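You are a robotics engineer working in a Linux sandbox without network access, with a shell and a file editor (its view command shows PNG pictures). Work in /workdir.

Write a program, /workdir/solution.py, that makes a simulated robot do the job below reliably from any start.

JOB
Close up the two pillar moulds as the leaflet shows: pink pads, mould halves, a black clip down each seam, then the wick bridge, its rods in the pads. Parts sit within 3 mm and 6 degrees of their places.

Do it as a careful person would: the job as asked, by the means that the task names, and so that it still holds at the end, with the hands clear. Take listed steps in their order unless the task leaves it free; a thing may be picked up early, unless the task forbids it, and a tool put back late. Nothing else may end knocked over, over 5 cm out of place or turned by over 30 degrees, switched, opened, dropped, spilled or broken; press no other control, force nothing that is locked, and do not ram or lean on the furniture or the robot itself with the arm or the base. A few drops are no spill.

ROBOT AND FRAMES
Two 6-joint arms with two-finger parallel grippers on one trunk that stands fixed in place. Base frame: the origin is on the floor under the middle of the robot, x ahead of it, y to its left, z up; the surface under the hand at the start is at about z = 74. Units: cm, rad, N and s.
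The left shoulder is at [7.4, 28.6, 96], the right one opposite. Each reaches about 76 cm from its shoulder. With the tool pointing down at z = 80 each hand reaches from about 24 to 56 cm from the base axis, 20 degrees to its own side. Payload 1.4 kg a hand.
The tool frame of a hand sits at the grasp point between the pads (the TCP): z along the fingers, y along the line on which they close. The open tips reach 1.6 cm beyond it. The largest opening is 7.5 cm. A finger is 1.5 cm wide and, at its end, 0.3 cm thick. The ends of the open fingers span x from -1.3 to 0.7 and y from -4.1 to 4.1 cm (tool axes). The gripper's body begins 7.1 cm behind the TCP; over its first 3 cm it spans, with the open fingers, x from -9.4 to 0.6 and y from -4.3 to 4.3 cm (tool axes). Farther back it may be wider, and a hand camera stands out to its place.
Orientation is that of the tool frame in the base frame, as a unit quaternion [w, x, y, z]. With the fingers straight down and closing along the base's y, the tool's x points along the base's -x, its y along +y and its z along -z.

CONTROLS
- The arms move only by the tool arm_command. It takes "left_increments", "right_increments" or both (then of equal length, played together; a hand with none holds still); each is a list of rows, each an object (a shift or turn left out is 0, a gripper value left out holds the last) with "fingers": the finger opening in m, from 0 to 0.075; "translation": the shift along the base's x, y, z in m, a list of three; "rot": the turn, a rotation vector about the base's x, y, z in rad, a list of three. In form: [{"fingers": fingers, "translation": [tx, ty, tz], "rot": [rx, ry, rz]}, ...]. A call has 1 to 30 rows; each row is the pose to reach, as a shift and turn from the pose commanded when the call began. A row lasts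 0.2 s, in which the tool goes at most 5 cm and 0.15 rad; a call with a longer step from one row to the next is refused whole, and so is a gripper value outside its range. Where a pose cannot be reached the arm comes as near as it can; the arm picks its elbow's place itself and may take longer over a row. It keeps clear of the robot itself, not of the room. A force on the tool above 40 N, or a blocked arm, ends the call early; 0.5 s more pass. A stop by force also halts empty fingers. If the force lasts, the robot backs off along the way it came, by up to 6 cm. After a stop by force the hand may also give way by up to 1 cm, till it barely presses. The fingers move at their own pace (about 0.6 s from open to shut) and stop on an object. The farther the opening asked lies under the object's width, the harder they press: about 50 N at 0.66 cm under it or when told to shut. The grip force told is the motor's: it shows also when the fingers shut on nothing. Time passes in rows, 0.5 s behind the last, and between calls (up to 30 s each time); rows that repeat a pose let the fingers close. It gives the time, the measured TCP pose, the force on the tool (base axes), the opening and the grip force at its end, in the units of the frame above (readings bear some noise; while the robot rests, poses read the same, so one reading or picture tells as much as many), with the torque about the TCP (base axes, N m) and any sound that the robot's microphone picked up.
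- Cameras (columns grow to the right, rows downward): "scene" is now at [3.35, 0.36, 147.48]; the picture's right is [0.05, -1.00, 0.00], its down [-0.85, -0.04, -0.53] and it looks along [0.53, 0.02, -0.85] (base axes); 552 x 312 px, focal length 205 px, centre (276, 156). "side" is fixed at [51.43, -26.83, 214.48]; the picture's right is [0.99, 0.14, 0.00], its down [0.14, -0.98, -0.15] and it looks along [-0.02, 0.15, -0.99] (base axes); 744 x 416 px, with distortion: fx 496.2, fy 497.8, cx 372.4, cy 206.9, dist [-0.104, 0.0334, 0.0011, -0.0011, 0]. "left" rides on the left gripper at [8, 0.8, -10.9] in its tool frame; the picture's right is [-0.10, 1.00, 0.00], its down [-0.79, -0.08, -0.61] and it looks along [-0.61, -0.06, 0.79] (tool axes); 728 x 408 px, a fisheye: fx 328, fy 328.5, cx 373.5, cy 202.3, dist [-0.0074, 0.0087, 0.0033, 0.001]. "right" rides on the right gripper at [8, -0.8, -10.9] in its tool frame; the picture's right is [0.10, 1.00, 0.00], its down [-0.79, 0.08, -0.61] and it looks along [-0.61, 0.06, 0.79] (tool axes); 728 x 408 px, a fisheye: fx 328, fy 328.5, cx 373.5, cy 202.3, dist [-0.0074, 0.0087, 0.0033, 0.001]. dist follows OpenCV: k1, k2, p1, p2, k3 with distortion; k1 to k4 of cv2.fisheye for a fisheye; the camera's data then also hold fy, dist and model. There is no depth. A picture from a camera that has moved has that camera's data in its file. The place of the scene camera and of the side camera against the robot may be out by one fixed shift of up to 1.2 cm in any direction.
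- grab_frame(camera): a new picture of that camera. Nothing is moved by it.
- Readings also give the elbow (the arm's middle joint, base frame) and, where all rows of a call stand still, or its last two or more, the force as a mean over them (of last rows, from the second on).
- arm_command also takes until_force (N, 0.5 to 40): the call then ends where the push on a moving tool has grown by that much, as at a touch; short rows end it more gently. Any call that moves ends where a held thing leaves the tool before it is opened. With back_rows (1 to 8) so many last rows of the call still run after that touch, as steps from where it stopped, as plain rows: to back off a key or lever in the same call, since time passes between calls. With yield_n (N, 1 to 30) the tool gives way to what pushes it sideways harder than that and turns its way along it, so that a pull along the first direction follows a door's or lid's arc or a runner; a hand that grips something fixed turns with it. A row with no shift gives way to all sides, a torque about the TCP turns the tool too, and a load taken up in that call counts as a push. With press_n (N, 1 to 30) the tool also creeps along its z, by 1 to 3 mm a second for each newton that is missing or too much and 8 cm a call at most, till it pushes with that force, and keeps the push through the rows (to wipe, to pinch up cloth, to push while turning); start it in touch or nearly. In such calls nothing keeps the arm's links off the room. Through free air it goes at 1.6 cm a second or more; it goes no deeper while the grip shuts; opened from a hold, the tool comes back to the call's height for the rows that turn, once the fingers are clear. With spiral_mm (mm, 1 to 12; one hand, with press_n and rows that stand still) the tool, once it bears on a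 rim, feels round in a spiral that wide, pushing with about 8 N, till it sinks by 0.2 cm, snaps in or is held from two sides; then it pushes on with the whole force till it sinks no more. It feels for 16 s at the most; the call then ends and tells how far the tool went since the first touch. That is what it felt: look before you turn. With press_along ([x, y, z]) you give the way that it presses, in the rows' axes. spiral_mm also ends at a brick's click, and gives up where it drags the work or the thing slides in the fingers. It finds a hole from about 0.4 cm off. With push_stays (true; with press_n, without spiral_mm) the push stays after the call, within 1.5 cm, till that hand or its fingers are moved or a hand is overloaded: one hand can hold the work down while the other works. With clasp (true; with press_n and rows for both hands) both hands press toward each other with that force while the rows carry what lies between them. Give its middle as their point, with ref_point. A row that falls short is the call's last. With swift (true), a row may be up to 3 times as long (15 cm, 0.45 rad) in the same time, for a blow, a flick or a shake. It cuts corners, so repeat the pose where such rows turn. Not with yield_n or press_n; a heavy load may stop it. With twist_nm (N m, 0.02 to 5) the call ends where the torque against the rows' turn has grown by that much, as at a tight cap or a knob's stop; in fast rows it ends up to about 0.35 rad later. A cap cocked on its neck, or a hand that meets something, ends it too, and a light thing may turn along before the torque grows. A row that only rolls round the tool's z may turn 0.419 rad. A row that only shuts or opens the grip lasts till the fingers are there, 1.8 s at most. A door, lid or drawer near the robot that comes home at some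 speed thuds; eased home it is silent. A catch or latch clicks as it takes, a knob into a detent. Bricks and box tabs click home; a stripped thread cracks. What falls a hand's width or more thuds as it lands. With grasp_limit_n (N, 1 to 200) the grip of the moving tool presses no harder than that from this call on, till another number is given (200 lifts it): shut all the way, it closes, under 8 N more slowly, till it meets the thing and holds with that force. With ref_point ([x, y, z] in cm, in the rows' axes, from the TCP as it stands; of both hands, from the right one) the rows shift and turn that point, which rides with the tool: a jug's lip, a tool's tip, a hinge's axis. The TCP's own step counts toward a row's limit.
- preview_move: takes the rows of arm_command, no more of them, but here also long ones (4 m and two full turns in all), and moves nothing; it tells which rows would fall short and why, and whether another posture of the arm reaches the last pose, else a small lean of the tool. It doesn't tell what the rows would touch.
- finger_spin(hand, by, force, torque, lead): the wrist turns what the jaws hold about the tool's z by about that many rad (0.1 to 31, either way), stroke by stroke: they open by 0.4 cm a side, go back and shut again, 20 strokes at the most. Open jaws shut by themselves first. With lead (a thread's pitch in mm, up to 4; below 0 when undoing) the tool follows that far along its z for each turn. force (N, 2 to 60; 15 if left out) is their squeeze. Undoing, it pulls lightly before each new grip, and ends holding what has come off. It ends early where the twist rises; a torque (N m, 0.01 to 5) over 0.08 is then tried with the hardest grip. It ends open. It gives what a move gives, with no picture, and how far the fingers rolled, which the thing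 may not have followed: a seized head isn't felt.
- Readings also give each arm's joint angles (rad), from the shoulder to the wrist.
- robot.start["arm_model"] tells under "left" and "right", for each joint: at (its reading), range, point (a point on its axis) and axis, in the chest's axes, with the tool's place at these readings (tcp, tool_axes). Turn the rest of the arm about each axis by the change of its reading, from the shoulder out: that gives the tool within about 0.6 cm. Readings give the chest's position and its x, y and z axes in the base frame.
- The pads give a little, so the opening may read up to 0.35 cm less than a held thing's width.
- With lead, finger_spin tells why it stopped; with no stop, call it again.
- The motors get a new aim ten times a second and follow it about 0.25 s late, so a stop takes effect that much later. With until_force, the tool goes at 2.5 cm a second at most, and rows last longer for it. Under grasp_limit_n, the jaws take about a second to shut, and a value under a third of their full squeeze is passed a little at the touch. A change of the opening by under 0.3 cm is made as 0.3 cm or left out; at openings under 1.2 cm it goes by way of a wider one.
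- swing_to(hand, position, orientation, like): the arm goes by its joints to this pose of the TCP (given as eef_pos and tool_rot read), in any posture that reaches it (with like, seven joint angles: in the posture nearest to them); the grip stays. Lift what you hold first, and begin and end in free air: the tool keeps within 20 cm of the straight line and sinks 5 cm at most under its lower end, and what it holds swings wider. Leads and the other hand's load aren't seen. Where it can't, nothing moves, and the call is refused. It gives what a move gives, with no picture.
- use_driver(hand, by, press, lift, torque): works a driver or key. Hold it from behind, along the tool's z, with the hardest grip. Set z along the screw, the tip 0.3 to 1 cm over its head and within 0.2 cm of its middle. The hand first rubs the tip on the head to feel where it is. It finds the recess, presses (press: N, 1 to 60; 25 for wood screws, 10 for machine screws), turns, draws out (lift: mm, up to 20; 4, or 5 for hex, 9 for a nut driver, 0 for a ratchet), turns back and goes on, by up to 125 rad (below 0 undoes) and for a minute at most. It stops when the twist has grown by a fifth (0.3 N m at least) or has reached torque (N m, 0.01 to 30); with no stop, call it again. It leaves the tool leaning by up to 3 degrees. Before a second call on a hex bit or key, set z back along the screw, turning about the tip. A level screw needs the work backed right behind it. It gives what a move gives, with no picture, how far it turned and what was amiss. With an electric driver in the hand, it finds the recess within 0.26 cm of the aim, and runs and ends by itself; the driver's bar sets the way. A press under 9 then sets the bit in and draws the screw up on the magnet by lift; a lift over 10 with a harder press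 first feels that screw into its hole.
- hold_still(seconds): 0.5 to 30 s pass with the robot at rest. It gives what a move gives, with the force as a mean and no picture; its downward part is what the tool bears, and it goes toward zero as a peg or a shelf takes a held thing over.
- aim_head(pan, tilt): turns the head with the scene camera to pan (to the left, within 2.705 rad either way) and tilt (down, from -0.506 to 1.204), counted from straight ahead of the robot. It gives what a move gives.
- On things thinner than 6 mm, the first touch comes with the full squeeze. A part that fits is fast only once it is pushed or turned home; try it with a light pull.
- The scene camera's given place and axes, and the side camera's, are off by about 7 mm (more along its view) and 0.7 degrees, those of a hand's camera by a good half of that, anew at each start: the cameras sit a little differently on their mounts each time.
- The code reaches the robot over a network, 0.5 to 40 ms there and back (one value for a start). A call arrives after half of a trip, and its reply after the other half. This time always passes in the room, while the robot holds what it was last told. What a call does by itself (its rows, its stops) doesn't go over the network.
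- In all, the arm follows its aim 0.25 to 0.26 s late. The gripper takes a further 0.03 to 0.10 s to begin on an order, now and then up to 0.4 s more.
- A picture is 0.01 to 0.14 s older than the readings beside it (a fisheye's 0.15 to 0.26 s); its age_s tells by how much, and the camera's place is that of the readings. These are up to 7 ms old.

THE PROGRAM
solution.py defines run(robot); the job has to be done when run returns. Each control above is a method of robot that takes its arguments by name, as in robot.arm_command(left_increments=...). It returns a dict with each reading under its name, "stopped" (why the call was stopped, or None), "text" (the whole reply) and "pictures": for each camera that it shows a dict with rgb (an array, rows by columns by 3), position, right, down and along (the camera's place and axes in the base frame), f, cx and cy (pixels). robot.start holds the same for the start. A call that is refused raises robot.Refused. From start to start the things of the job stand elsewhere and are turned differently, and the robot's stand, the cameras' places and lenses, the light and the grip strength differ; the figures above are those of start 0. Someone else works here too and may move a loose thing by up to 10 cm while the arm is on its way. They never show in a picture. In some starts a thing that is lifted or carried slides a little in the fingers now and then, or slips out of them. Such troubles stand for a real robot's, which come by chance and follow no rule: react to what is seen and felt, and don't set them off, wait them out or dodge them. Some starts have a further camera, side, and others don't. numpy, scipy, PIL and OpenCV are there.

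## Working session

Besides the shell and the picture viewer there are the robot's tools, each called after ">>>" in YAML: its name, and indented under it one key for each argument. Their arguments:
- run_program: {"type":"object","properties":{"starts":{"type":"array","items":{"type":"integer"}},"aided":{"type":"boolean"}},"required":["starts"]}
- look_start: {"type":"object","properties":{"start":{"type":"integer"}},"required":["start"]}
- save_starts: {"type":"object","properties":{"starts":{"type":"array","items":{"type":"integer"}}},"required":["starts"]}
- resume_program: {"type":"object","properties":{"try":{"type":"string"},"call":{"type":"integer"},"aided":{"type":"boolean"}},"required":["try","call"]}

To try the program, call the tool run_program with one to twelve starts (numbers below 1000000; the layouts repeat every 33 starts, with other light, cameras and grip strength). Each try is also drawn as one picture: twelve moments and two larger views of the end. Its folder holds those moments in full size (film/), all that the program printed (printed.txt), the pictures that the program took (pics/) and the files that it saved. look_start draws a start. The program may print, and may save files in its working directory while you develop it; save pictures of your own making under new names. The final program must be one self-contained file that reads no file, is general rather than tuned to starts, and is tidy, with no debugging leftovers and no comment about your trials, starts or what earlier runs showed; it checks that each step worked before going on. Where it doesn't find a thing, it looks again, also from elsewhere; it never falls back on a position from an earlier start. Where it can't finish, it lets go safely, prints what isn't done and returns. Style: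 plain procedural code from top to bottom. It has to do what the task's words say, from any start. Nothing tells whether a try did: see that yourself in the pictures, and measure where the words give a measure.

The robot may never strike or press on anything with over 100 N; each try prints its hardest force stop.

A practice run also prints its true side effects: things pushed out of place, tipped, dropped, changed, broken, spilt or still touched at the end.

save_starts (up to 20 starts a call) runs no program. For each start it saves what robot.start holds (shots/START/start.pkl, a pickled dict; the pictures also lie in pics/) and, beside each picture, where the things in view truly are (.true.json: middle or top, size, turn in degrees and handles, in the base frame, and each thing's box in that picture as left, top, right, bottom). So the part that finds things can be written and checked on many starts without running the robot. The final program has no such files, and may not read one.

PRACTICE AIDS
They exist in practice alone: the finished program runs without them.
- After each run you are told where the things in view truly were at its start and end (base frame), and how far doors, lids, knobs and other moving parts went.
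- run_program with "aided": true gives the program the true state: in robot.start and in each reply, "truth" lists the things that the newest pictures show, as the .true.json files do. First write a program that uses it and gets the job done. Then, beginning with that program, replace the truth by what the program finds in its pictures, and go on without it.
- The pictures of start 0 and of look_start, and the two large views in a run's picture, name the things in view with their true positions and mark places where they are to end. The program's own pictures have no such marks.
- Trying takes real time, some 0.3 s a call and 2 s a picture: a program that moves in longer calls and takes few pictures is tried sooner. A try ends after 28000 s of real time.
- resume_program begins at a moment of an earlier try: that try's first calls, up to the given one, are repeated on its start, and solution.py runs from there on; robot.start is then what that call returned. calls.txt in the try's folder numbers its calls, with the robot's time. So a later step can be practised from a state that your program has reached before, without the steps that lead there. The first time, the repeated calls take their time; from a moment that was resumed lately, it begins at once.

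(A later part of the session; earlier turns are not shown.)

```bash
cd /workdir/dev; wc -l src/*; cat src/8_plan*
```

```text
  119 src/1_geometry.py
  158 src/2_shapes.py
  109 src/3_bodies.py
  266 src/4_vision.py
  169 src/5_search.py
  214 src/6_track.py
  170 src/7_motion.py
  245 src/8_plan.py
  462 src/9_job.py
 1912 total
# ---------------------------------------------------------------- choosing grips

DOWN = pose(turn=Y * np.pi)
USUAL_TILTS = range(-28, 77, 4)
ODD = 4.0     # the cost of a way of doing things that is only a last resort
ELBOW_ROOM = 0.6     # a loose part that is closer than this to the gripper is in its way
STRAIGHT_LIFT = {"pad": 2.0, "half": 3.0, "clip": 5.5, "bridge": 2.5}


def wall_hold(sides, tilt):
    """How deep and how far along to pinch a mould's wall, so that the tilted fingers clear the walls beside it."""
    outline = np.concatenate([np.linspace(FINGER[i, [edge, 0]], FINGER[i + 1, [edge, 0]], 40)
                              for edge in (1, 2) for i in (1, 2, 3)]) - PINCH[::2]
    along, down = (outline @ pose(turn=Y * tilt * DEG)[:3:2, :3:2]).T
    for depth in np.arange(1.3, -0.3, -0.05):
        sunk = along[down > -depth]
        if np.ptp(sunk) < 2 * APOTHEM[sides] * np.tan(np.pi / sides) - 0.55:
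            break
    return depth, -(sunk.min() + sunk.max()) / 2


def grip_pose(point, face, tilt, along=0.0, skew=0.0):
    """The fingers closing on this point, across the direction face; angles are in degrees."""
    return (pose(point, Z * (face - 90) * DEG) @ DOWN @ pose(X * along, X * skew * DEG)
            @ pose(turn=-Y * tilt * DEG) @ pose(-PINCH))


def family(kind):
    return kind.split()[-1].rstrip("46")


def grip_width(kind, grip):
    shape = SHAPES[kind]
    return WALL if family(kind) == "half" else np.ptp(shape["quads"][shape["colours"] != UNMODELLED] @ grip[:3, 1])


def grips_at(kind, tilt):
    """The fingers' poses in a part's frame at this tilt, each with a cost for holding less surely."""
    sides, usual = 6 if kind.endswith("6") else 4, tilt in USUAL_TILTS
    corners = np.arange(sides) * 360 / sides
    faces = corners + 180 / sides
    if family(kind) == "pad":
        over_rim = RIM_TOP - PLATE_TOP + 0.15 + 0.6 * np.cos(tilt * DEG) + 0.47 * abs(np.sin(tilt * DEG))
        point, along = Z * (over_rim if usual else PAD_HEIGHT / 2), usual * max(0, tilt - 30) / 35
        return ([(grip_pose(point, face, tilt, along), 0) for face in faces]
                + [(grip_pose(point, face, tilt, along + 0.4), ODD) for face in faces if along > 0.35]
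                + [(grip_pose(Z * (1.75 if usual else PAD_HEIGHT / 2), corner, tilt), 2 * ODD) for corner in corners])
    if family(kind) == "clip":
        return [(grip_pose(Z * 3.3, face, tilt), ODD * (face % 90 > 0)) for face in range(0, 360, 45)]
    if family(kind) == "half" and abs(tilt) < 80:
        depth, along = wall_hold(sides, tilt)
        point = [APOTHEM[sides] + WALL / 2, 0, HALF_HEIGHT - depth]
        return [(pose(turn=Z * face * DEG) @ grip_pose(point, flip, tilt, along), 3 * max(0, 0.8 - depth) ** 2)
                for face in faces[:sides // 2] for flip in (0, 180)]
    if kind == "bridge" and usual:
        grips = [(grip_pose(Z * (ROD_LENGTH + 0.62), face, tilt, along, skew), abs(along) / 20 + cost)
                 for along in (-9, -6, -4, 0, 4, 6, 9) for face in (90, 270)
                 for skew, cost in ((0, 0), (-39, ODD), (39, ODD), (-90, ODD), (90, ODD))]
        return [(grip, cost) for grip, cost in grips if gripper_gaps(grip[None], CLOUDS[kind], 3.6)[0] > 0.4]
    return []


@functools.lru_cache(maxsize=None)
def grip_table(kind, odd_ones):
    """The usual grips on a part; the odd ones are for parts that stand far off or have fallen over."""
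    rows = [(grip, tilt, cost, grip_width(kind, grip))
            for tilt in [*USUAL_TILTS, *range(88, 181, 12), *range(-40, -180, -12)] for grip, cost in grips_at(kind, tilt)
            if odd_ones or (tilt in USUAL_TILTS and cost < ODD)]
    return dict(zip(("pose", "tilt", "cost", "width"), map(np.array, zip(*rows))))


def gripper_gaps(poses, points, widths):
    """For each pose of the fingers, opened a little beyond a width, the gripper's distance from these points."""
    if not len(points) or not len(poses):
        return np.full(len(poses), 10.0)
    x, y, z = ((points - poses[:, None, :3, 3]) @ poses[:, :3, :3]).transpose(2, 0, 1)
    y, half = abs(y), np.reshape(widths, (-1, 1)) / 2
    back, front, thick = (np.interp(z, FINGER[:, 0], FINGER[:, column]) for column in (1, 2, 3))
    fingers = (back - x, x - front, half - y, y - half - 0.6 - thick, -7.1 - z, z - 1.6)
    body = (-10.0 - x, x - 1.0, y - np.maximum(4.7, half + 3.2), -26 - z, z + 6.5 + 0.08 * x)
    camera = (-x, x - 10.2, y - 2.2, -13.3 - z, z + 9.8, 0.785 * x + 0.62 * z - 0.75)
    return np.min([functools.reduce(np.maximum, sides).min(1) for sides in (fingers, body, camera)], 0)


def cloud_of(body):
    return apply(place(body), CLOUDS[body["kind"]])


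def loose_parts():
    return [thing for thing in things("loose") if family(thing["kind"]) in ("pad", "half", "clip")]


def obstacles(near, *but):
    """Points on everything round this place, except on these things."""
    clouds = [cloud_of(body) for body in solids()
              if body["kind"] in CLOUDS and body["state"] != "held" and not any(body is other for other in but)]
    points = np.concatenate(clouds + [WORLD["clutter"]])
    return points[np.linalg.norm(points - near, axis=1) < 28]


def crowding(thing, T, grips, wanted):
    """For each wanted grip on a thing at this pose, the cost of coming close to the table and to other things.

    Only loose parts may be in the way: they can be set aside, each of them once."""
    movable = [part for part in loose_parts() if part["detour"] or not part["set aside"]]
    poses, costs = T @ grips["pose"], np.full(len(wanted), np.inf)
    heights = corners_along(2, poses, grips["width"] + 2.0) - TABLE
    usable = wanted & (heights[:, :4].min(1) > 0.1) & (heights[:, 4:].min(1) > 0.4)
    gaps, firm_gaps = (gripper_gaps(poses[usable], obstacles(T[:3, 3], thing, *but), grips["width"][usable])
                       for but in ([], movable))
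    tight = np.clip(1 - np.minimum(gaps, heights[usable, 4:].min(1) - 0.4) / 1.5, 0, 1.5)
    costs[usable] = np.where(firm_gaps < -0.2, np.inf, 2 * tight ** 2 + 3 * (gaps < np.minimum(firm_gaps, ELBOW_ROOM)))
    return costs


def strain(places, grips, lift):
    """For each place of a thing, each hand and each grip, the cost of the arm being near its limits there or above."""
    poses = np.asarray(places)[:, None] @ grips["pose"]
    room = np.stack([np.minimum(*(solve_arm(hand, as_read(hand, raised(poses, height)))[1] for height in (0, lift)))
                     for hand in SIDE], 1)
    return np.where(room < 0.0, np.inf, 2.5 * np.clip(1 - room / 0.12, 0, 1) ** 2)


def effort(thing, T, grips, lift):
    """For each hand and grip, the cost of holding a thing at this pose."""
    costs = strain([T], grips, lift)[0]
    return costs + crowding(thing, T, grips, np.isfinite(costs).any(0))


def sharing(places, grips):
    """Costs that keep each hand to its own end of the bridge, so that both can hold it at these places."""
    along = corners_along(0, grips["pose"], grips["width"])
    end = (along.min(1) > 1.5).astype(float) - (along.max(1) < -1.5)
    leftward = np.asarray(places)[:, 1, 0, None, None] * np.array(list(SIDE.values()))[:, None] * end
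    return np.where(leftward > 0.7, 0, np.inf)


def spare_places(thing, stances):
    """Poses on free parts of the table, each with a cost for how close other things are."""
    spots, shape = WORLD["free table"], shape_of(thing)
    points = np.concatenate([cloud_of(body)[::3] for body in WORLD["bodies"] if body is not thing and body["kind"] in CLOUDS])
    gaps = np.linalg.norm(spots[:, None, :2] - points[:, :2], axis=2).min(1) - min(shape["half size"][0], 9)
    free = np.flatnonzero(gaps > 2)
    turns = [on_support(thing["kind"], pose(turn=Z * yaw * DEG) @ stance @ pose(-shape["middle"]), 0)
             for stance, _ in stances for yaw in range(0, 360, 20)]
    pairs = np.random.default_rng(0).permutation(len(free) * len(turns))[:2500]
    spot, turn = free[pairs // len(turns)], pairs % len(turns)
    places = np.array(turns)[turn]
    places[:, :3, 3] += spots[spot]
    return places, np.clip(1 - gaps[spot] / 7, 0, 1)


def tried_in_vain(poses):
    """For each pose of the fingers, a cost for each earlier try from much the same pose."""
    return sum(ODD * (np.linalg.norm(poses[:, :3, 3] - T[:3, 3], axis=1) < 1.5)
               * (np.linalg.norm(poses[:, :3, :3] - T[:3, :3], axis=(1, 2)) < 0.25) for T in WORLD["tried poses"])


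def taking_costs(thing, odd_ones):
    """The grips to choose from, and the cost for each hand of taking the thing so. A present hold is the first grip."""
    grips, T = grip_table(thing["kind"], odd_ones), place(thing)
    if thing["state"] != "held":
        lift = 3.6 if thing["state"] == "stored" else 0.3 if odd_ones else 1.0
        return grips, grips["cost"] + effort(thing, T, grips, lift) + tried_in_vain(T @ grips["pose"])
    hold = {"pose": inverse(thing["rest"]), "tilt": 0, "cost": 0, "width": thing["width"]}
    grips = {name: np.r_[[hold[name]], column] for name, column in grips.items()}
    costs = np.full((2, len(grips["cost"])), np.inf)
    if thing["offered"]:
        costs = grips["cost"] + effort(thing, T, grips, 1.0) + tried_in_vain(T @ grips["pose"]) + sharing([T], grips)[0]
    holder = [held_by(hand) is thing for hand in SIDE]
    costs[holder] = np.where(np.arange(costs.shape[1]) == 0, 0, np.inf)
    return grips, costs


def seating_costs(thing, seats, grips):
    """The cost for each seat, hand and grip. A clip may be let go a little short of home."""
    lift = STRAIGHT_LIFT[family(thing["kind"])]
    costs = np.array([effort(thing, T, grips, lift) for T in seats])
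    if family(thing["kind"]) == "clip":
        costs = np.minimum(costs, [ODD + effort(thing, raised(T, 1.8), grips, lift - 1.8) for T in seats])
    return costs + grips["cost"] + ((grips["tilt"] - 5) / 25) ** 2


def spare_place_plans(thing, seats, grips, taking, seating):
    """Plans that first take the thing to a spare place. The bridge can't stand there: the other hand takes it over."""
    hand_over = thing["kind"] == "bridge"
    stances = STANCES[thing["kind"]][:None if thing["fell"] and not hand_over else 1]
    places, tight = spare_places(thing, stances)
    taking = taking + np.minimum(grips["tilt"] ** 2, 60 ** 2) / 50 ** 2
    if len(stances) > 1:
        seating = np.minimum(seating, np.where(abs(grips["tilt"] - 14) < 43, 3 * ODD + grips["cost"], np.inf))
    detour = 1.2 + tight + sum(np.linalg.norm(places[:, :3, 3] - T[:3, 3], axis=1) for T in (place(thing), seats[0])) / 100
    useful = np.flatnonzero(np.isfinite(taking).any(0) | np.isfinite(seating).any(0))
    grips, taking, seating = pick_rows(grips, useful), taking[:, useful], seating[:, useful]
    there = strain(places, grips, 4.0) + (sharing(places, grips) if hand_over else 0)
    plans = []
    for index in np.argsort(detour + (there + taking).min((1, 2)) + (there + seating).min((1, 2)))[:45:3]:
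        here = there[index] + crowding(thing, places[index], grips, np.isfinite(there[index]).any(0))
        onward = (here + seating).min(1)
        total = detour[index] + here + taking + (onward[::-1, None] if hand_over else onward.min())
        side, grip = np.unravel_index(total.argmin(), total.shape)
        plans.append((total.min(), side, useful[grip], None, places[index]))
    return plans


def plan_move(thing, seats):
    """Choose a hand, a grip, and the number of a seat, or else a spare place from which a seat can be reached."""
    for odd_ones in (False, True):
        grips, taking = taking_costs(thing, odd_ones)
        seating = seating_costs(thing, seats, grips)
        direct = taking + seating + (1000 if thing["kind"] == "unread clip" or thing["detour"] else 0)
        number, side, grip = np.unravel_index(direct.argmin(), direct.shape)
        plans = [(direct.min(), side, grip, number, None)]
        if direct.min() > taking.min() + seating.min() + 1.5:
            plans += spare_place_plans(thing, seats, grips, taking, seating.min(0))
        cost, side, grip, number, spare = min(plans, key=lambda plan: plan[0])
        if cost < 2 * ODD:
            break
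    TRACE("plan", thing["kind"], thing["state"], list(SIDE)[side], "tilt", grips["tilt"][grip], "extra", round(grips["cost"][grip], 1), "cost", round(cost, 2), "direct", round(direct.min(), 2), "pick", round(taking.min(), 2), "seat", round(seating.min(), 2), None if spare is None else spare[:2, 3].round())
    if cost >= 1000:
        thing["detour"] = False
        raise Setback("no grip reaches it")
    return list(SIDE)[side], grips["pose"][grip], number, spare


# The parts in the leaflet's order, each with its kind and its seat on the base. The rear is the base's +y side.
MOULD_TOP = LEDGE + HALF_HEIGHT + CLIP_CAP
SEATS = {
    "six-sided pad": ("pad6", pose([SOCKET_X[6], 0, PLATE_TOP])),
    "square pad": ("pad4", pose([SOCKET_X[4], 0, PLATE_TOP])),
    "rear six-sided half": ("half6", pose([SOCKET_X[6], 0, LEDGE])),
    "rear square half": ("half4", pose([SOCKET_X[4], 0, LEDGE])),
    "front six-sided half": ("half6", pose([SOCKET_X[6], 0, LEDGE], Z * np.pi)),
    "front square half": ("half4", pose([SOCKET_X[4], 0, LEDGE], Z * np.pi)),
    "six-sided mould's inner clip": ("clip", pose([SOCKET_X[6] + CLIP_OUT, 0, MOULD_TOP - CLIP_HEIGHT])),
    "square mould's inner clip": ("clip", pose([SOCKET_X[4] - CLIP_OUT, 0, MOULD_TOP - CLIP_HEIGHT], Z * np.pi)),
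    "six-sided mould's outer clip": ("clip", pose([SOCKET_X[6] - CLIP_OUT, 0, MOULD_TOP - CLIP_HEIGHT], Z * np.pi)),
    "square mould's outer clip": ("clip", pose([SOCKET_X[4] + CLIP_OUT, 0, MOULD_TOP - CLIP_HEIGHT])),
    "wick bridge": ("bridge", pose(Z * (MOULD_TOP - ROD_LENGTH)))}


def alike_seats(kind, seat):
    """The seat in all the turns in which the part is the same."""
    count = {"pad6": 6, "pad4": 4, "bridge": 2}.get(kind, 1)
    return [seat @ pose(turn=Z * 2 * np.pi * turn / count) for turn in range(count)]
```

```bash
cd /workdir/dev; cat src/9_job*
```

```text
# ---------------------------------------------------------------- finding the parts

def set_up(robot):
    WORLD.clear()
    WORLD.update({"robot": robot, "bodies": [], "cov": np.zeros((0, 0)), "eyes": {}, "arms": {}, "joints": {},
                  "missing": 0, "refuted": [], "tried poses": []})
    for camera in ("scene", *SIDE):
        steady, unsteady = (STEADY_ERROR, POSTURE_ERROR) if camera in SIDE else (STEADY_ERROR / 3, POSTURE_ERROR / 50)
        eye = add_body("eye", np.eye(4), unsteady, steady=add_body("error", np.eye(4), 0 * steady),
                       unsteady=unsteady, mount=np.eye(4), white=np.log(np.float32([165, 150, 130])))
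        both = rows_of([eye["steady"], eye])
        WORLD["cov"][np.ix_(both, both)] += np.tile(steady, (2, 2))
        WORLD["eyes"][camera] = eye
        if camera in SIDE:
            WORLD["arms"][camera] = {"eye": eye, "fingers": add_body("fingers", np.eye(4), spread(0.35, 0.35, 0.3, 0.3), eye)}
    note(robot.start)
    for camera, eye in WORLD["eyes"].items():
        eye["joints"] = WORLD["joints"][camera]
        if camera in SIDE:
            WORLD["arms"][camera]["command"] = eye["reading"]
            eye["mount"] = inverse(eye["reading"]) @ given_pose(robot.start["pictures"][camera])
    WORLD["stand"] = add_body("robot stand", np.eye(4), spread(0.1, 0.1, 0.1, 0.1))
    kinds = ["base", "block"] + [kind.replace("clip", "unread clip") for kind, _ in SEATS.values()]
    WORLD["base"], WORLD["block"], *_, bridge = [add_body(kind, np.eye(4), np.eye(6), state="lost") for kind in kinds]
    store(bridge)


def depth_in(region):
    return cv2.distanceTransform(np.uint8(region), cv2.DIST_L2, 5)


def chart_table(view):
    """From the head's picture, note where the table is bare, and where other things may stand on it."""
    bare = table_region(view, expected_colours(view) < UNMODELLED)
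    table = cv2.morphologyEx(np.uint8(bare), cv2.MORPH_CLOSE, np.ones((13, 13))) > 0
    free = (depth_in(bare) > 6) & (depth_in(depth_in(table) < 12) < 5.5)
    WORLD["free table"] = GROUND[3::3, ::3][free[3::3, ::3]]
    beyond = depth_in(~table)
    behind = (beyond > 1) & (beyond < 14) & (np.cumsum(bare, 0) > 15)
    WORLD["clutter"] = (GROUND + Z * (1 + 1.9 * beyond[..., None]))[:, ::2][behind[:, ::2]]


def survey():
    """Look over the whole table with the head, the arms being out of the way."""
    for hand in SIDE:
        park(hand)
    for pan in (0.0, 0.45, -0.45):
        note(WORLD["robot"].aim_head(pan=pan, tilt=1.0))
        view = look("scene")
        if pan == 0:
            chart_table(view)
        if not things("lost"):
            break


def use(hand):
    """Clear the table for this hand."""
    for other in SIDE:
        if other != hand and not (held_by(other) and held_by(other)["offered"]):
            park(other)


def peer_at(point, facing=None):
    """Bring a hand's camera close to a point, if possible on the side that faces this way."""
    poses = np.array([pose(point, Z * heading * DEG) @ pose(turn=-Y * tilt * DEG) @ DOWN @ pose(turn=Z * roll * DEG) @ pose([aside, 0, -ahead])
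                      for heading in range(-90, 91, 30) for tilt in (0, 25, 50, 70) for roll in range(-120, 121, 30)
                      for aside, ahead in ((4, 14), (14, 12), (20, 6), (10, 20))])
    poses = poses[corners_along(2, poses, 7.5).min(1) > CARRY_LEVEL - 1]
    poses = poses[corners_along(0, poses, 7.5).min(1) > STAND_FRONT + 1]
    poses = poses[gripper_gaps(poses, obstacles(point), 4) > 2]
    choices = []
    for hand in SIDE:
        sight = (poses @ WORLD["eyes"][hand]["mount"])[:, :3, 3] - point
        worth = (0.3 + unit(sight) @ (Z if facing is None else facing)) / np.linalg.norm(sight, axis=1)
        worth = np.where(solve_arm(hand, as_read(hand, poses))[1] < 0.03, -1, worth / (1 + tried_in_vain(poses)))
        choices.append((worth.max(), hand, poses[worth.argmax()]))
    worth, hand, T = max(choices, key=lambda choice: choice[0])
    if worth > 0:
        use(hand)
        WORLD["tried poses"].append(T)
        travel(hand, T, None if held_by(hand) else 7.5)
        look(hand)


def unseated(kind):
    return [thing for thing in solids() if thing["kind"].endswith(kind) and thing["seat"] is None]


def find(kind):
    """The parts of this kind that are yet to be seated. If none is known, look for one with the hands' cameras."""
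    spots = [middle_of(thing)[:2] for thing in things("lost") if thing["kind"].endswith(kind)]
    spots += [(22, -30), (42, -35), (62, -25), (42, 0), (22, 0), (22, 30), (42, 35), (62, 25)]
    for spot in filter(in_work_area, spots):
        if not unseated(kind):
            peer_at(np.r_[spot, TABLE])
    if not unseated(kind):
        WORLD["missing"] = -1
        raise Setback(f"no {family(kind)} is to be seen")
    return unseated(kind)


def choose_part(name):
    """The part to take next: one marked for a detour, else one for this seat that was begun with or is nearest."""
    kind, seat = SEATS[name]
    seat = place(WORLD["base"]) @ seat
    parts = [part for part in loose_parts() if part["detour"]] or find(kind)
    thing = min(parts, key=lambda part: (not part["begun"], part["kind"] == "unread clip", apart(place(part), seat)[0]))
    thing["begun"] = True
    if thing["kind"] == "unread clip":
        peer_at(middle_of(thing), -(place(thing) @ pose(turn=Z * thing["slot"][:4].argmax() * np.pi / 2))[:3, 0])
    if thing["state"] == "lost":
        raise Setback("something has been moved")
    if family(thing["kind"]) == "half" and abs(thing["T"][2, 2]) < 0.5:
        ends = thing["T"], thing["T"] @ upended(thing["kind"])
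        thing["T"] = min(ends, key=lambda T: effort(thing, T, grip_table(thing["kind"], True), 1.0).min())
    return thing


# ---------------------------------------------------------------- picking up and putting down
# A target is a pose that counts from a body, or the mean of several such poses.

def target_pose(target):
    poses = [place(body) @ T for body, T in target]
    return nudged(poses[0], np.mean([step_between(poses[0], T) for T in poses], 0))


def fingers_for(hand, T):
    """The fingers' pose that brings what they hold, or else themselves, to this pose."""
    return T @ inverse(held_by(hand)["T"]) if held_by(hand) else T


def check_hold(hand):
    """Make sure that the load of this hand is still between its fingers."""
    thing = held_by(hand)
    if thing and WORLD["arms"][hand]["fingers"]["opening"] < 0.4 * thing["width"]:
        thing["fell"] = True
        forget(thing)
        raise Setback("the part slipped out of the fingers")


def watch(hand, target):
    """Look with a hand, and make sure that its load is still in it and its target still there."""
    before = target_pose(target)
    check_hold(hand)
    look(hand)
    distance, angle = apart(before, target_pose(target))
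    if distance > 2 or angle > 10 * DEG or any(rides_on(body, lost) for body, _ in target for lost in things("lost")):
        raise Setback("something has been moved")


def home_in(hand, target, offset, allowed, height_weight=0.33):
    """Steer by the hand's camera till the load, or else the fingers, is at this offset from the target."""
    for attempt in range(6):
        steer(hand, fingers_for(hand, pose(offset) @ target_pose(target)))
        watch(hand, target)
        goal = within_reach(hand, fingers_for(hand, pose(offset) @ target_pose(target)))
        load = inverse(fingers_for(hand, np.eye(4)))
        miss = step_between(finger_pose(hand) @ load, goal @ load)
        TRACE("  miss", np.round(offset, 1), (miss[:3] * 10).round(1), (miss[3:] / DEG).round(1))
        worst = max(np.hypot(*miss[:2]), abs(miss[2]) * height_weight, np.linalg.norm(miss[3:]) * 2.5)
        if worst < allowed * (1 + attempt / 4):
            break
    if np.linalg.norm(miss[:3]) > 1.5:
        raise Setback("the arm doesn't get there")


def withdraw(hand, thing, opening, distance=3.5):
    """Open the fingers and draw them off a part. If something keeps them from opening, they must not wedge in it."""
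    fingers, opening = WORLD["arms"][hand]["fingers"], min(opening, 7.5)
    ease_off(hand)
    set_fingers(hand, opening)
    if fingers["opening"] < opening - 0.3:
        TRACE("blocked opening", fingers["opening"], opening)
        set_fingers(hand, max(fingers["opening"] - 0.1, 0))
    T = finger_pose(hand)
    glide(hand, within_reach(hand, pose(way_out(thing, T) * distance) @ T))


def close_on(hand, thing, grip):
    """Steer the fingers round a part and shut them. Returns the part's pose in their frame."""
    fingers, width, target = WORLD["arms"][hand]["fingers"], grip_width(thing["kind"], grip), [(thing, grip)]
    before = way_out(thing, target_pose(target)) * 2.6
    hovers = np.array([pose(before + Z * height) @ target_pose(target) for height in (3, 5, 7, 9)])
    first = np.argmax(np.minimum(gripper_gaps(hovers, obstacles(middle_of(thing), thing), width), 1.5))
    travel(hand, hovers[first], min(width + 2.0, 7.5))
    watch(hand, target)
    if first:
        home_in(hand, target, before + Z * 3, 0.5)
    seen, match = thing["seen"], match_of(thing)
    home_in(hand, target, before, 0.3)
    if max(match, match_of(thing)) < 0.5 and thing["state"] != "held":
        if max(seen, thing["seen"]) >= 12:
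            forget(thing)
        raise Setback("the part is not to be seen between the fingers")
    home_in(hand, target, before * 0, 0.15, 0.7)
    # The closing fingers square the part up between them; only a miss in their own plane stays.
    miss = step_between(np.eye(4), inverse(target_pose(target)) @ finger_pose(hand))
    set_fingers(hand, 0)
    TRACE("closed", fingers["opening"])
    if not 0.4 * width < fingers["opening"] < width + 0.7:
        raise Setback("the fingers missed the part")
    return inverse(grip @ nudged(np.eye(4), miss * [1, 0, 1, 0, 1, 0]))


def pick_up(hand, thing, grip):
    """Grip a part, which the other hand may be holding out, and lift it a little."""
    fingers, width = WORLD["arms"][hand]["fingers"], grip_width(thing["kind"], grip)
    planned, givers = place(thing) @ grip, [other for other in SIDE if held_by(other)]
    use(hand)
    try:
        in_hand = close_on(hand, thing, grip)
    except Setback:
        WORLD["tried poses"].append(planned)
        withdraw(hand, thing, width + 2.0)
        raise
    thing.update({"came from": place(thing), "width": width, "offered": False})
    attach(thing, finger_pose(hand) @ in_hand, spread(0.08, 0.08, 1.3, 1.3, in_hand[:3, 3] - PINCH), fingers, "held")
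    for giver in givers:
        withdraw(giver, thing, width + 2.0)
        park(giver)
    lift = 4.0 * (Z if thing["kind"] == "bridge" else upward(finger_pose(hand)))
    glide(hand, within_reach(hand, pose(lift) @ finger_pose(hand)))
    watch(hand, [(WORLD["stand"], np.eye(4))])


def press(hand, command, wiggle=0.0):
    """Go slowly to a command, then circle this widely round it. The arm gives, so a command beyond a stop is a push."""
    turns = np.arange(1, 19) * np.pi / 3
    circling = [pose(wiggle * np.sin(turn / 6) * np.array([np.cos(turn), np.sin(turn), 0])) @ command for turn in turns]
    play(hand, rows_along(hand, [command], 0.4) + (circling if wiggle else []) + [command])


def hold_over(hand, spot):
    """Bring the held part to just above a pose."""
    target = [(WORLD["stand"], spot)]
    travel(hand, fingers_for(hand, raised(spot, 4)))
    watch(hand, target)
    home_in(hand, target, Z * 0.7, 0.35)


def put_down(hand, spot):
    """Stand the held part at a pose in which it rests, and let go of it."""
    thing = held_by(hand)
    hold_over(hand, spot)
    drop = underside(thing["kind"], place(thing)) - underside(thing["kind"], spot)
    press(hand, raised(WORLD["arms"][hand]["command"], -drop - 0.3))
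    set_loose(thing, nudged(spot, step_between(spot, place(thing)) * [1, 1, 0, 0, 0, 1]), spread(0.3, 0.03, 0.1, 3))
    withdraw(hand, thing, thing["width"] + 1.6)
    look(hand)


# ---------------------------------------------------------------- seating

# For each sort of part, the stops on the way to its seat: offset from the seat and the miss allowed there.
APPROACH = {"pad": [((0, 0, 2.0), 0.25), ((0, 0, 1.0), 0.08)],
            "half": [((0, 0.7, 2.6), 0.3), ((0, 0.15, 1.2), 0.1)],
            "clip": [((0, 0, 5.0), 0.3), ((0, 0, 4.45), 0.05)],
            "bridge": [((0, 0, 9.8), 0.5), ((0, 0, 5.0), 0.5), ((0, 0, 2.3), 0.15)]}
# How far over its seat a part that misses comes to rest, below what it is surely in, and how far aside it is tried.
ENTRY = {"pad": (0.6, 0.3, 0.12), "half": (0.8, 0.45, 0.12), "clip": (4.0, 3.3, 0.09), "bridge": (1.5, 1.1, 0.5)}


def push_down(hand, target, command, wiggle=0.0):
    """Press to this command. Returns how far the held part then is above and beside its target."""
    press(hand, command, wiggle)
    check_hold(hand)
    look(hand)
    miss = step_between(target_pose(target), place(held_by(hand)))
    TRACE("pressed", wiggle, (miss[:3] * 10).round(1), (miss[3:] / DEG).round(1), WORLD["arms"][hand]["force"])
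    return miss[2], np.hypot(*miss[:2])


def enter_seat(hand, target):
    """Steer the held part over its seat and ease it in. Only a light push is used: a mould tips over readily."""
    sort, axes = family(held_by(hand)["kind"]), target_pose(target)[:3, :3]
    stops, (entry, inside, dither) = APPROACH[sort], ENTRY[sort]
    travel(hand, fingers_for(hand, pose(axes @ stops[0][0] * [3, 3, 1] + 2 * Z) @ target_pose(target)))
    watch(hand, target)
    across = unit(finger_pose(hand)[:3, 1] * [1, 1, 0])
    for attempt, (ahead, aside) in enumerate(((0, 0), (1, 0), (-1, 0), (0, 0.7), (0, -0.7), (2, 0), (-2, 0))):
        shift = dither * (ahead * np.cross(across, Z) + aside * across)
        for offset, allowed in stops[-1 if attempt else 0:]:
            home_in(hand, target, axes @ offset + shift, allowed)
        hover = WORLD["arms"][hand]["command"]
        if sort == "half":
            shift = shift - 0.15 * axes[:, 1]
        home = command_for(hand, fingers_for(hand, pose(shift) @ target_pose(target)))
        if sort == "half":
            press(hand, raised(home, 1.15))
        for depth, wiggle in ((0.9, 0), (1.3, 0 if sort == "clip" else 0.4)):
            above, beside = push_down(hand, target, raised(home, entry - depth), wiggle)
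            if above < inside and beside < 0.6:
                return True
        press(hand, hover)
    return False


def push_home(hand, target):
    """Push a part that has entered its seat down as far as the fingers can follow it."""
    thing, short = held_by(hand), 0
    if thing["kind"] == "clip":
        heights = np.arange(0, 2.5, 0.2)
        poses = np.array([fingers_for(hand, raised(target_pose(target), height)) for height in heights])
        short = heights[np.argmax(gripper_gaps(poses, obstacles(poses[0, :3, 3]), thing["width"]) > 0.15)]
    if thing["kind"] == "bridge":
        home_in(hand, target, Z * 0.5, 0.1)
    above = step_between(target_pose(target), place(thing))[2]
    home = command_for(hand, fingers_for(hand, raised(target_pose(target), short)))
    for depth in (0.25, 0.35, 0.7):
        if above > short + 0.2:
            above, _ = push_down(hand, target, raised(home, max(above - short - 1.8, -depth)))


def settle(thing, name):
    """Count a part as seated if it is close enough to this seat. Tells whether it is."""
    top = pose(shape_of(thing)["middle"] * [1, 1, 2])
    for seat in alike_seats(*SEATS[name]):
        seat = place(WORLD["base"]) @ seat
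        distance, angle = apart(seat @ top, place(thing) @ top)
        if distance < (0.22 if thing["kind"] == "bridge" else 0.35) and angle < 6 * DEG:
            attach(thing, seat, SEAT_PLAY, WORLD["base"], "seated")
            thing["seat"] = name
    return thing["seat"] == name


def check_seat(hand, thing, name, seat):
    """Make sure, from the hand that has just let go of it, that a part sits in its place."""
    top = shape_of(thing)["middle"] * [1, 1, 2]
    attach(thing, place(WORLD["base"]) @ seat, spread(0.15, 0.1, 1.5, 2, -top), WORLD["base"], "seated")
    follow_slide(look(hand), thing, (0, -0.4, -0.8, -1.2, -1.6))
    TRACE("seated", thing["kind"], (step_between(seat @ pose(top), thing["T"] @ pose(top)) * np.repeat([10, 1 / DEG], 3)).round(1), thing["seen"], round(thing["agrees"], 2))
    if thing["seen"] >= 12 and thing["agrees"] < 0.35:
        thing["fell"] = True
        forget(thing)
        raise Setback("it is not in its seat")
    if not settle(thing, name):
        set_loose(thing, place(thing), spread(0.3, 0.3, 2, 2, -top))
        raise Setback("it doesn't sit right")


def seat_part(hand, name, seat):
    thing, target = held_by(hand), [(WORLD["base"], seat)]
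    if thing["kind"] == "clip":
        target = [(half, inverse(half["rest"]) @ seat) for half in things("seated")
                  if family(half["kind"]) == "half" and apart(half["rest"], seat)[0] < 7.5]
    if not enter_seat(hand, target):
        thing["detour"] = True
        raise Setback("it doesn't go in")
    push_home(hand, target)
    set_loose(thing, place(thing), spread(0.3, 0.3, 2, 2))
    withdraw(hand, thing, thing["width"] + 1.1, 7.0 if thing["kind"] == "bridge" else 3.5)
    check_seat(hand, thing, name, seat)


# ---------------------------------------------------------------- the job

def open_seats():
    return [name for name in SEATS if not any(thing["seat"] == name for thing in WORLD["bodies"])]


def empty_hands():
    """Put what the hands hold back where it came from."""
    for hand in SIDE:
        if held_by(hand):
            put_down(hand, held_by(hand)["came from"])


def lay_down(hand):
    """Put what a hand still holds on a free part of the table."""
    thing = held_by(hand)
    if thing:
        places, tight = spare_places(thing, STANCES[thing["kind"]][thing["kind"] == "bridge":])
        hold = {"pose": inverse(thing["T"])[None], "width": np.array([thing["width"]])}
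        low = corners_along(2, places @ hold["pose"], thing["width"] + 2.0).min(1) < TABLE
        put_down(hand, places[np.argmin(strain(places, hold, 4.0)[:, list(SIDE).index(hand), 0] + tight + ODD * low)])


def in_the_way(thing, grip, places, room):
    """The loose parts that the gripper would come closer to than this, with a thing so held at these places."""
    poses, width = np.array(places) @ grip, grip_width(thing["kind"], grip)
    return [part for part in loose_parts() if part is not thing and gripper_gaps(poses, cloud_of(part), width).min() < room]


def walled_in():
    """The loose parts that will be much harder to reach once the moulds stand."""
    moulds = np.concatenate([apply(place(WORLD["base"]) @ seat, CLOUDS[kind][::2])
                             for kind, seat in SEATS.values() if family(kind) in ("half", "clip")])
    parts = []
    for part in loose_parts():
        grips, costs = taking_costs(part, False)
        rows = np.flatnonzero(costs.min(0) < costs.min() + 2.5)
        if len(rows) and gripper_gaps(place(part) @ grips["pose"][rows], moulds, grips["width"][rows]).max() < 1:
            parts.append(part)
    return parts


def set_aside(parts):
    """Mark these parts, each only once, for a detour to a spare place. Tells whether any was marked."""
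    parts = [part for part in parts if not part["set aside"]]
    for part in parts:
        TRACE("set aside", part["kind"], place(part)[:2, 3].round())
        part.update({"set aside": True, "detour": True})
    return bool(parts)


def work_on(name):
    """Take the next step towards filling this seat."""
    TRACE("JOB", name)
    for hand in SIDE:
        check_hold(hand)
    if len(things("lost")) > WORLD["missing"]:
        survey()
    WORLD["missing"] = len(things("lost"))
    base = find("base")[0]
    if name == "rear six-sided half":
        set_aside(walled_in())
    thing = things("held")[0] if things("held") else choose_part(name)
    own = next(other for other in open_seats() if thing["kind"].endswith(SEATS[other][0]))
    if thing["state"] == "loose" and settle(thing, own):
        return
    thing["detour"] |= own != name
    seats = alike_seats(*SEATS[own])
    hand, grip, number, spare = plan_move(thing, [place(base) @ seat for seat in seats])
    goal = place(base) @ seats[number] if spare is None else spare
    if held_by(hand) is not thing:
        if thing["offered"] or not set_aside(in_the_way(thing, grip, [place(thing), goal], ELBOW_ROOM)):
            pick_up(hand, thing, grip)
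    elif spare is None and set_aside(in_the_way(thing, grip, [goal], 0)):
        thing["detour"] = True
    elif spare is None:
        seat_part(hand, name, seats[number])
    elif thing["kind"] != "bridge":
        put_down(hand, spare)
    elif own == name:
        hold_over(hand, spare)
        thing.update(offered=True, detour=False)
    else:
        empty_hands()


def attempt(label, step, *arguments):
    """Carry out a step, and report it if it does not work."""
    try:
        step(*arguments)
    except (Setback, WORLD["robot"].Refused) as trouble:
        TRACE("SETBACK", trouble)
        print(f"{label}: {trouble}")


def run(robot):
    set_up(robot)
    steps_left = dict.fromkeys(SEATS, 20)
    while open_seats() and steps_left[open_seats()[0]]:
        name = open_seats()[0]
        steps_left[name] -= 1
        attempt(name, work_on, name)
    attempt("putting back", empty_hands)
    for hand in SIDE:
        attempt("letting go", lay_down, hand)
        attempt("clearing the hands", park, hand)
    TRACE(look("scene") and "")
    print("Not done: " + ", ".join(open_seats()) if open_seats() else "Both moulds are closed up.")
```

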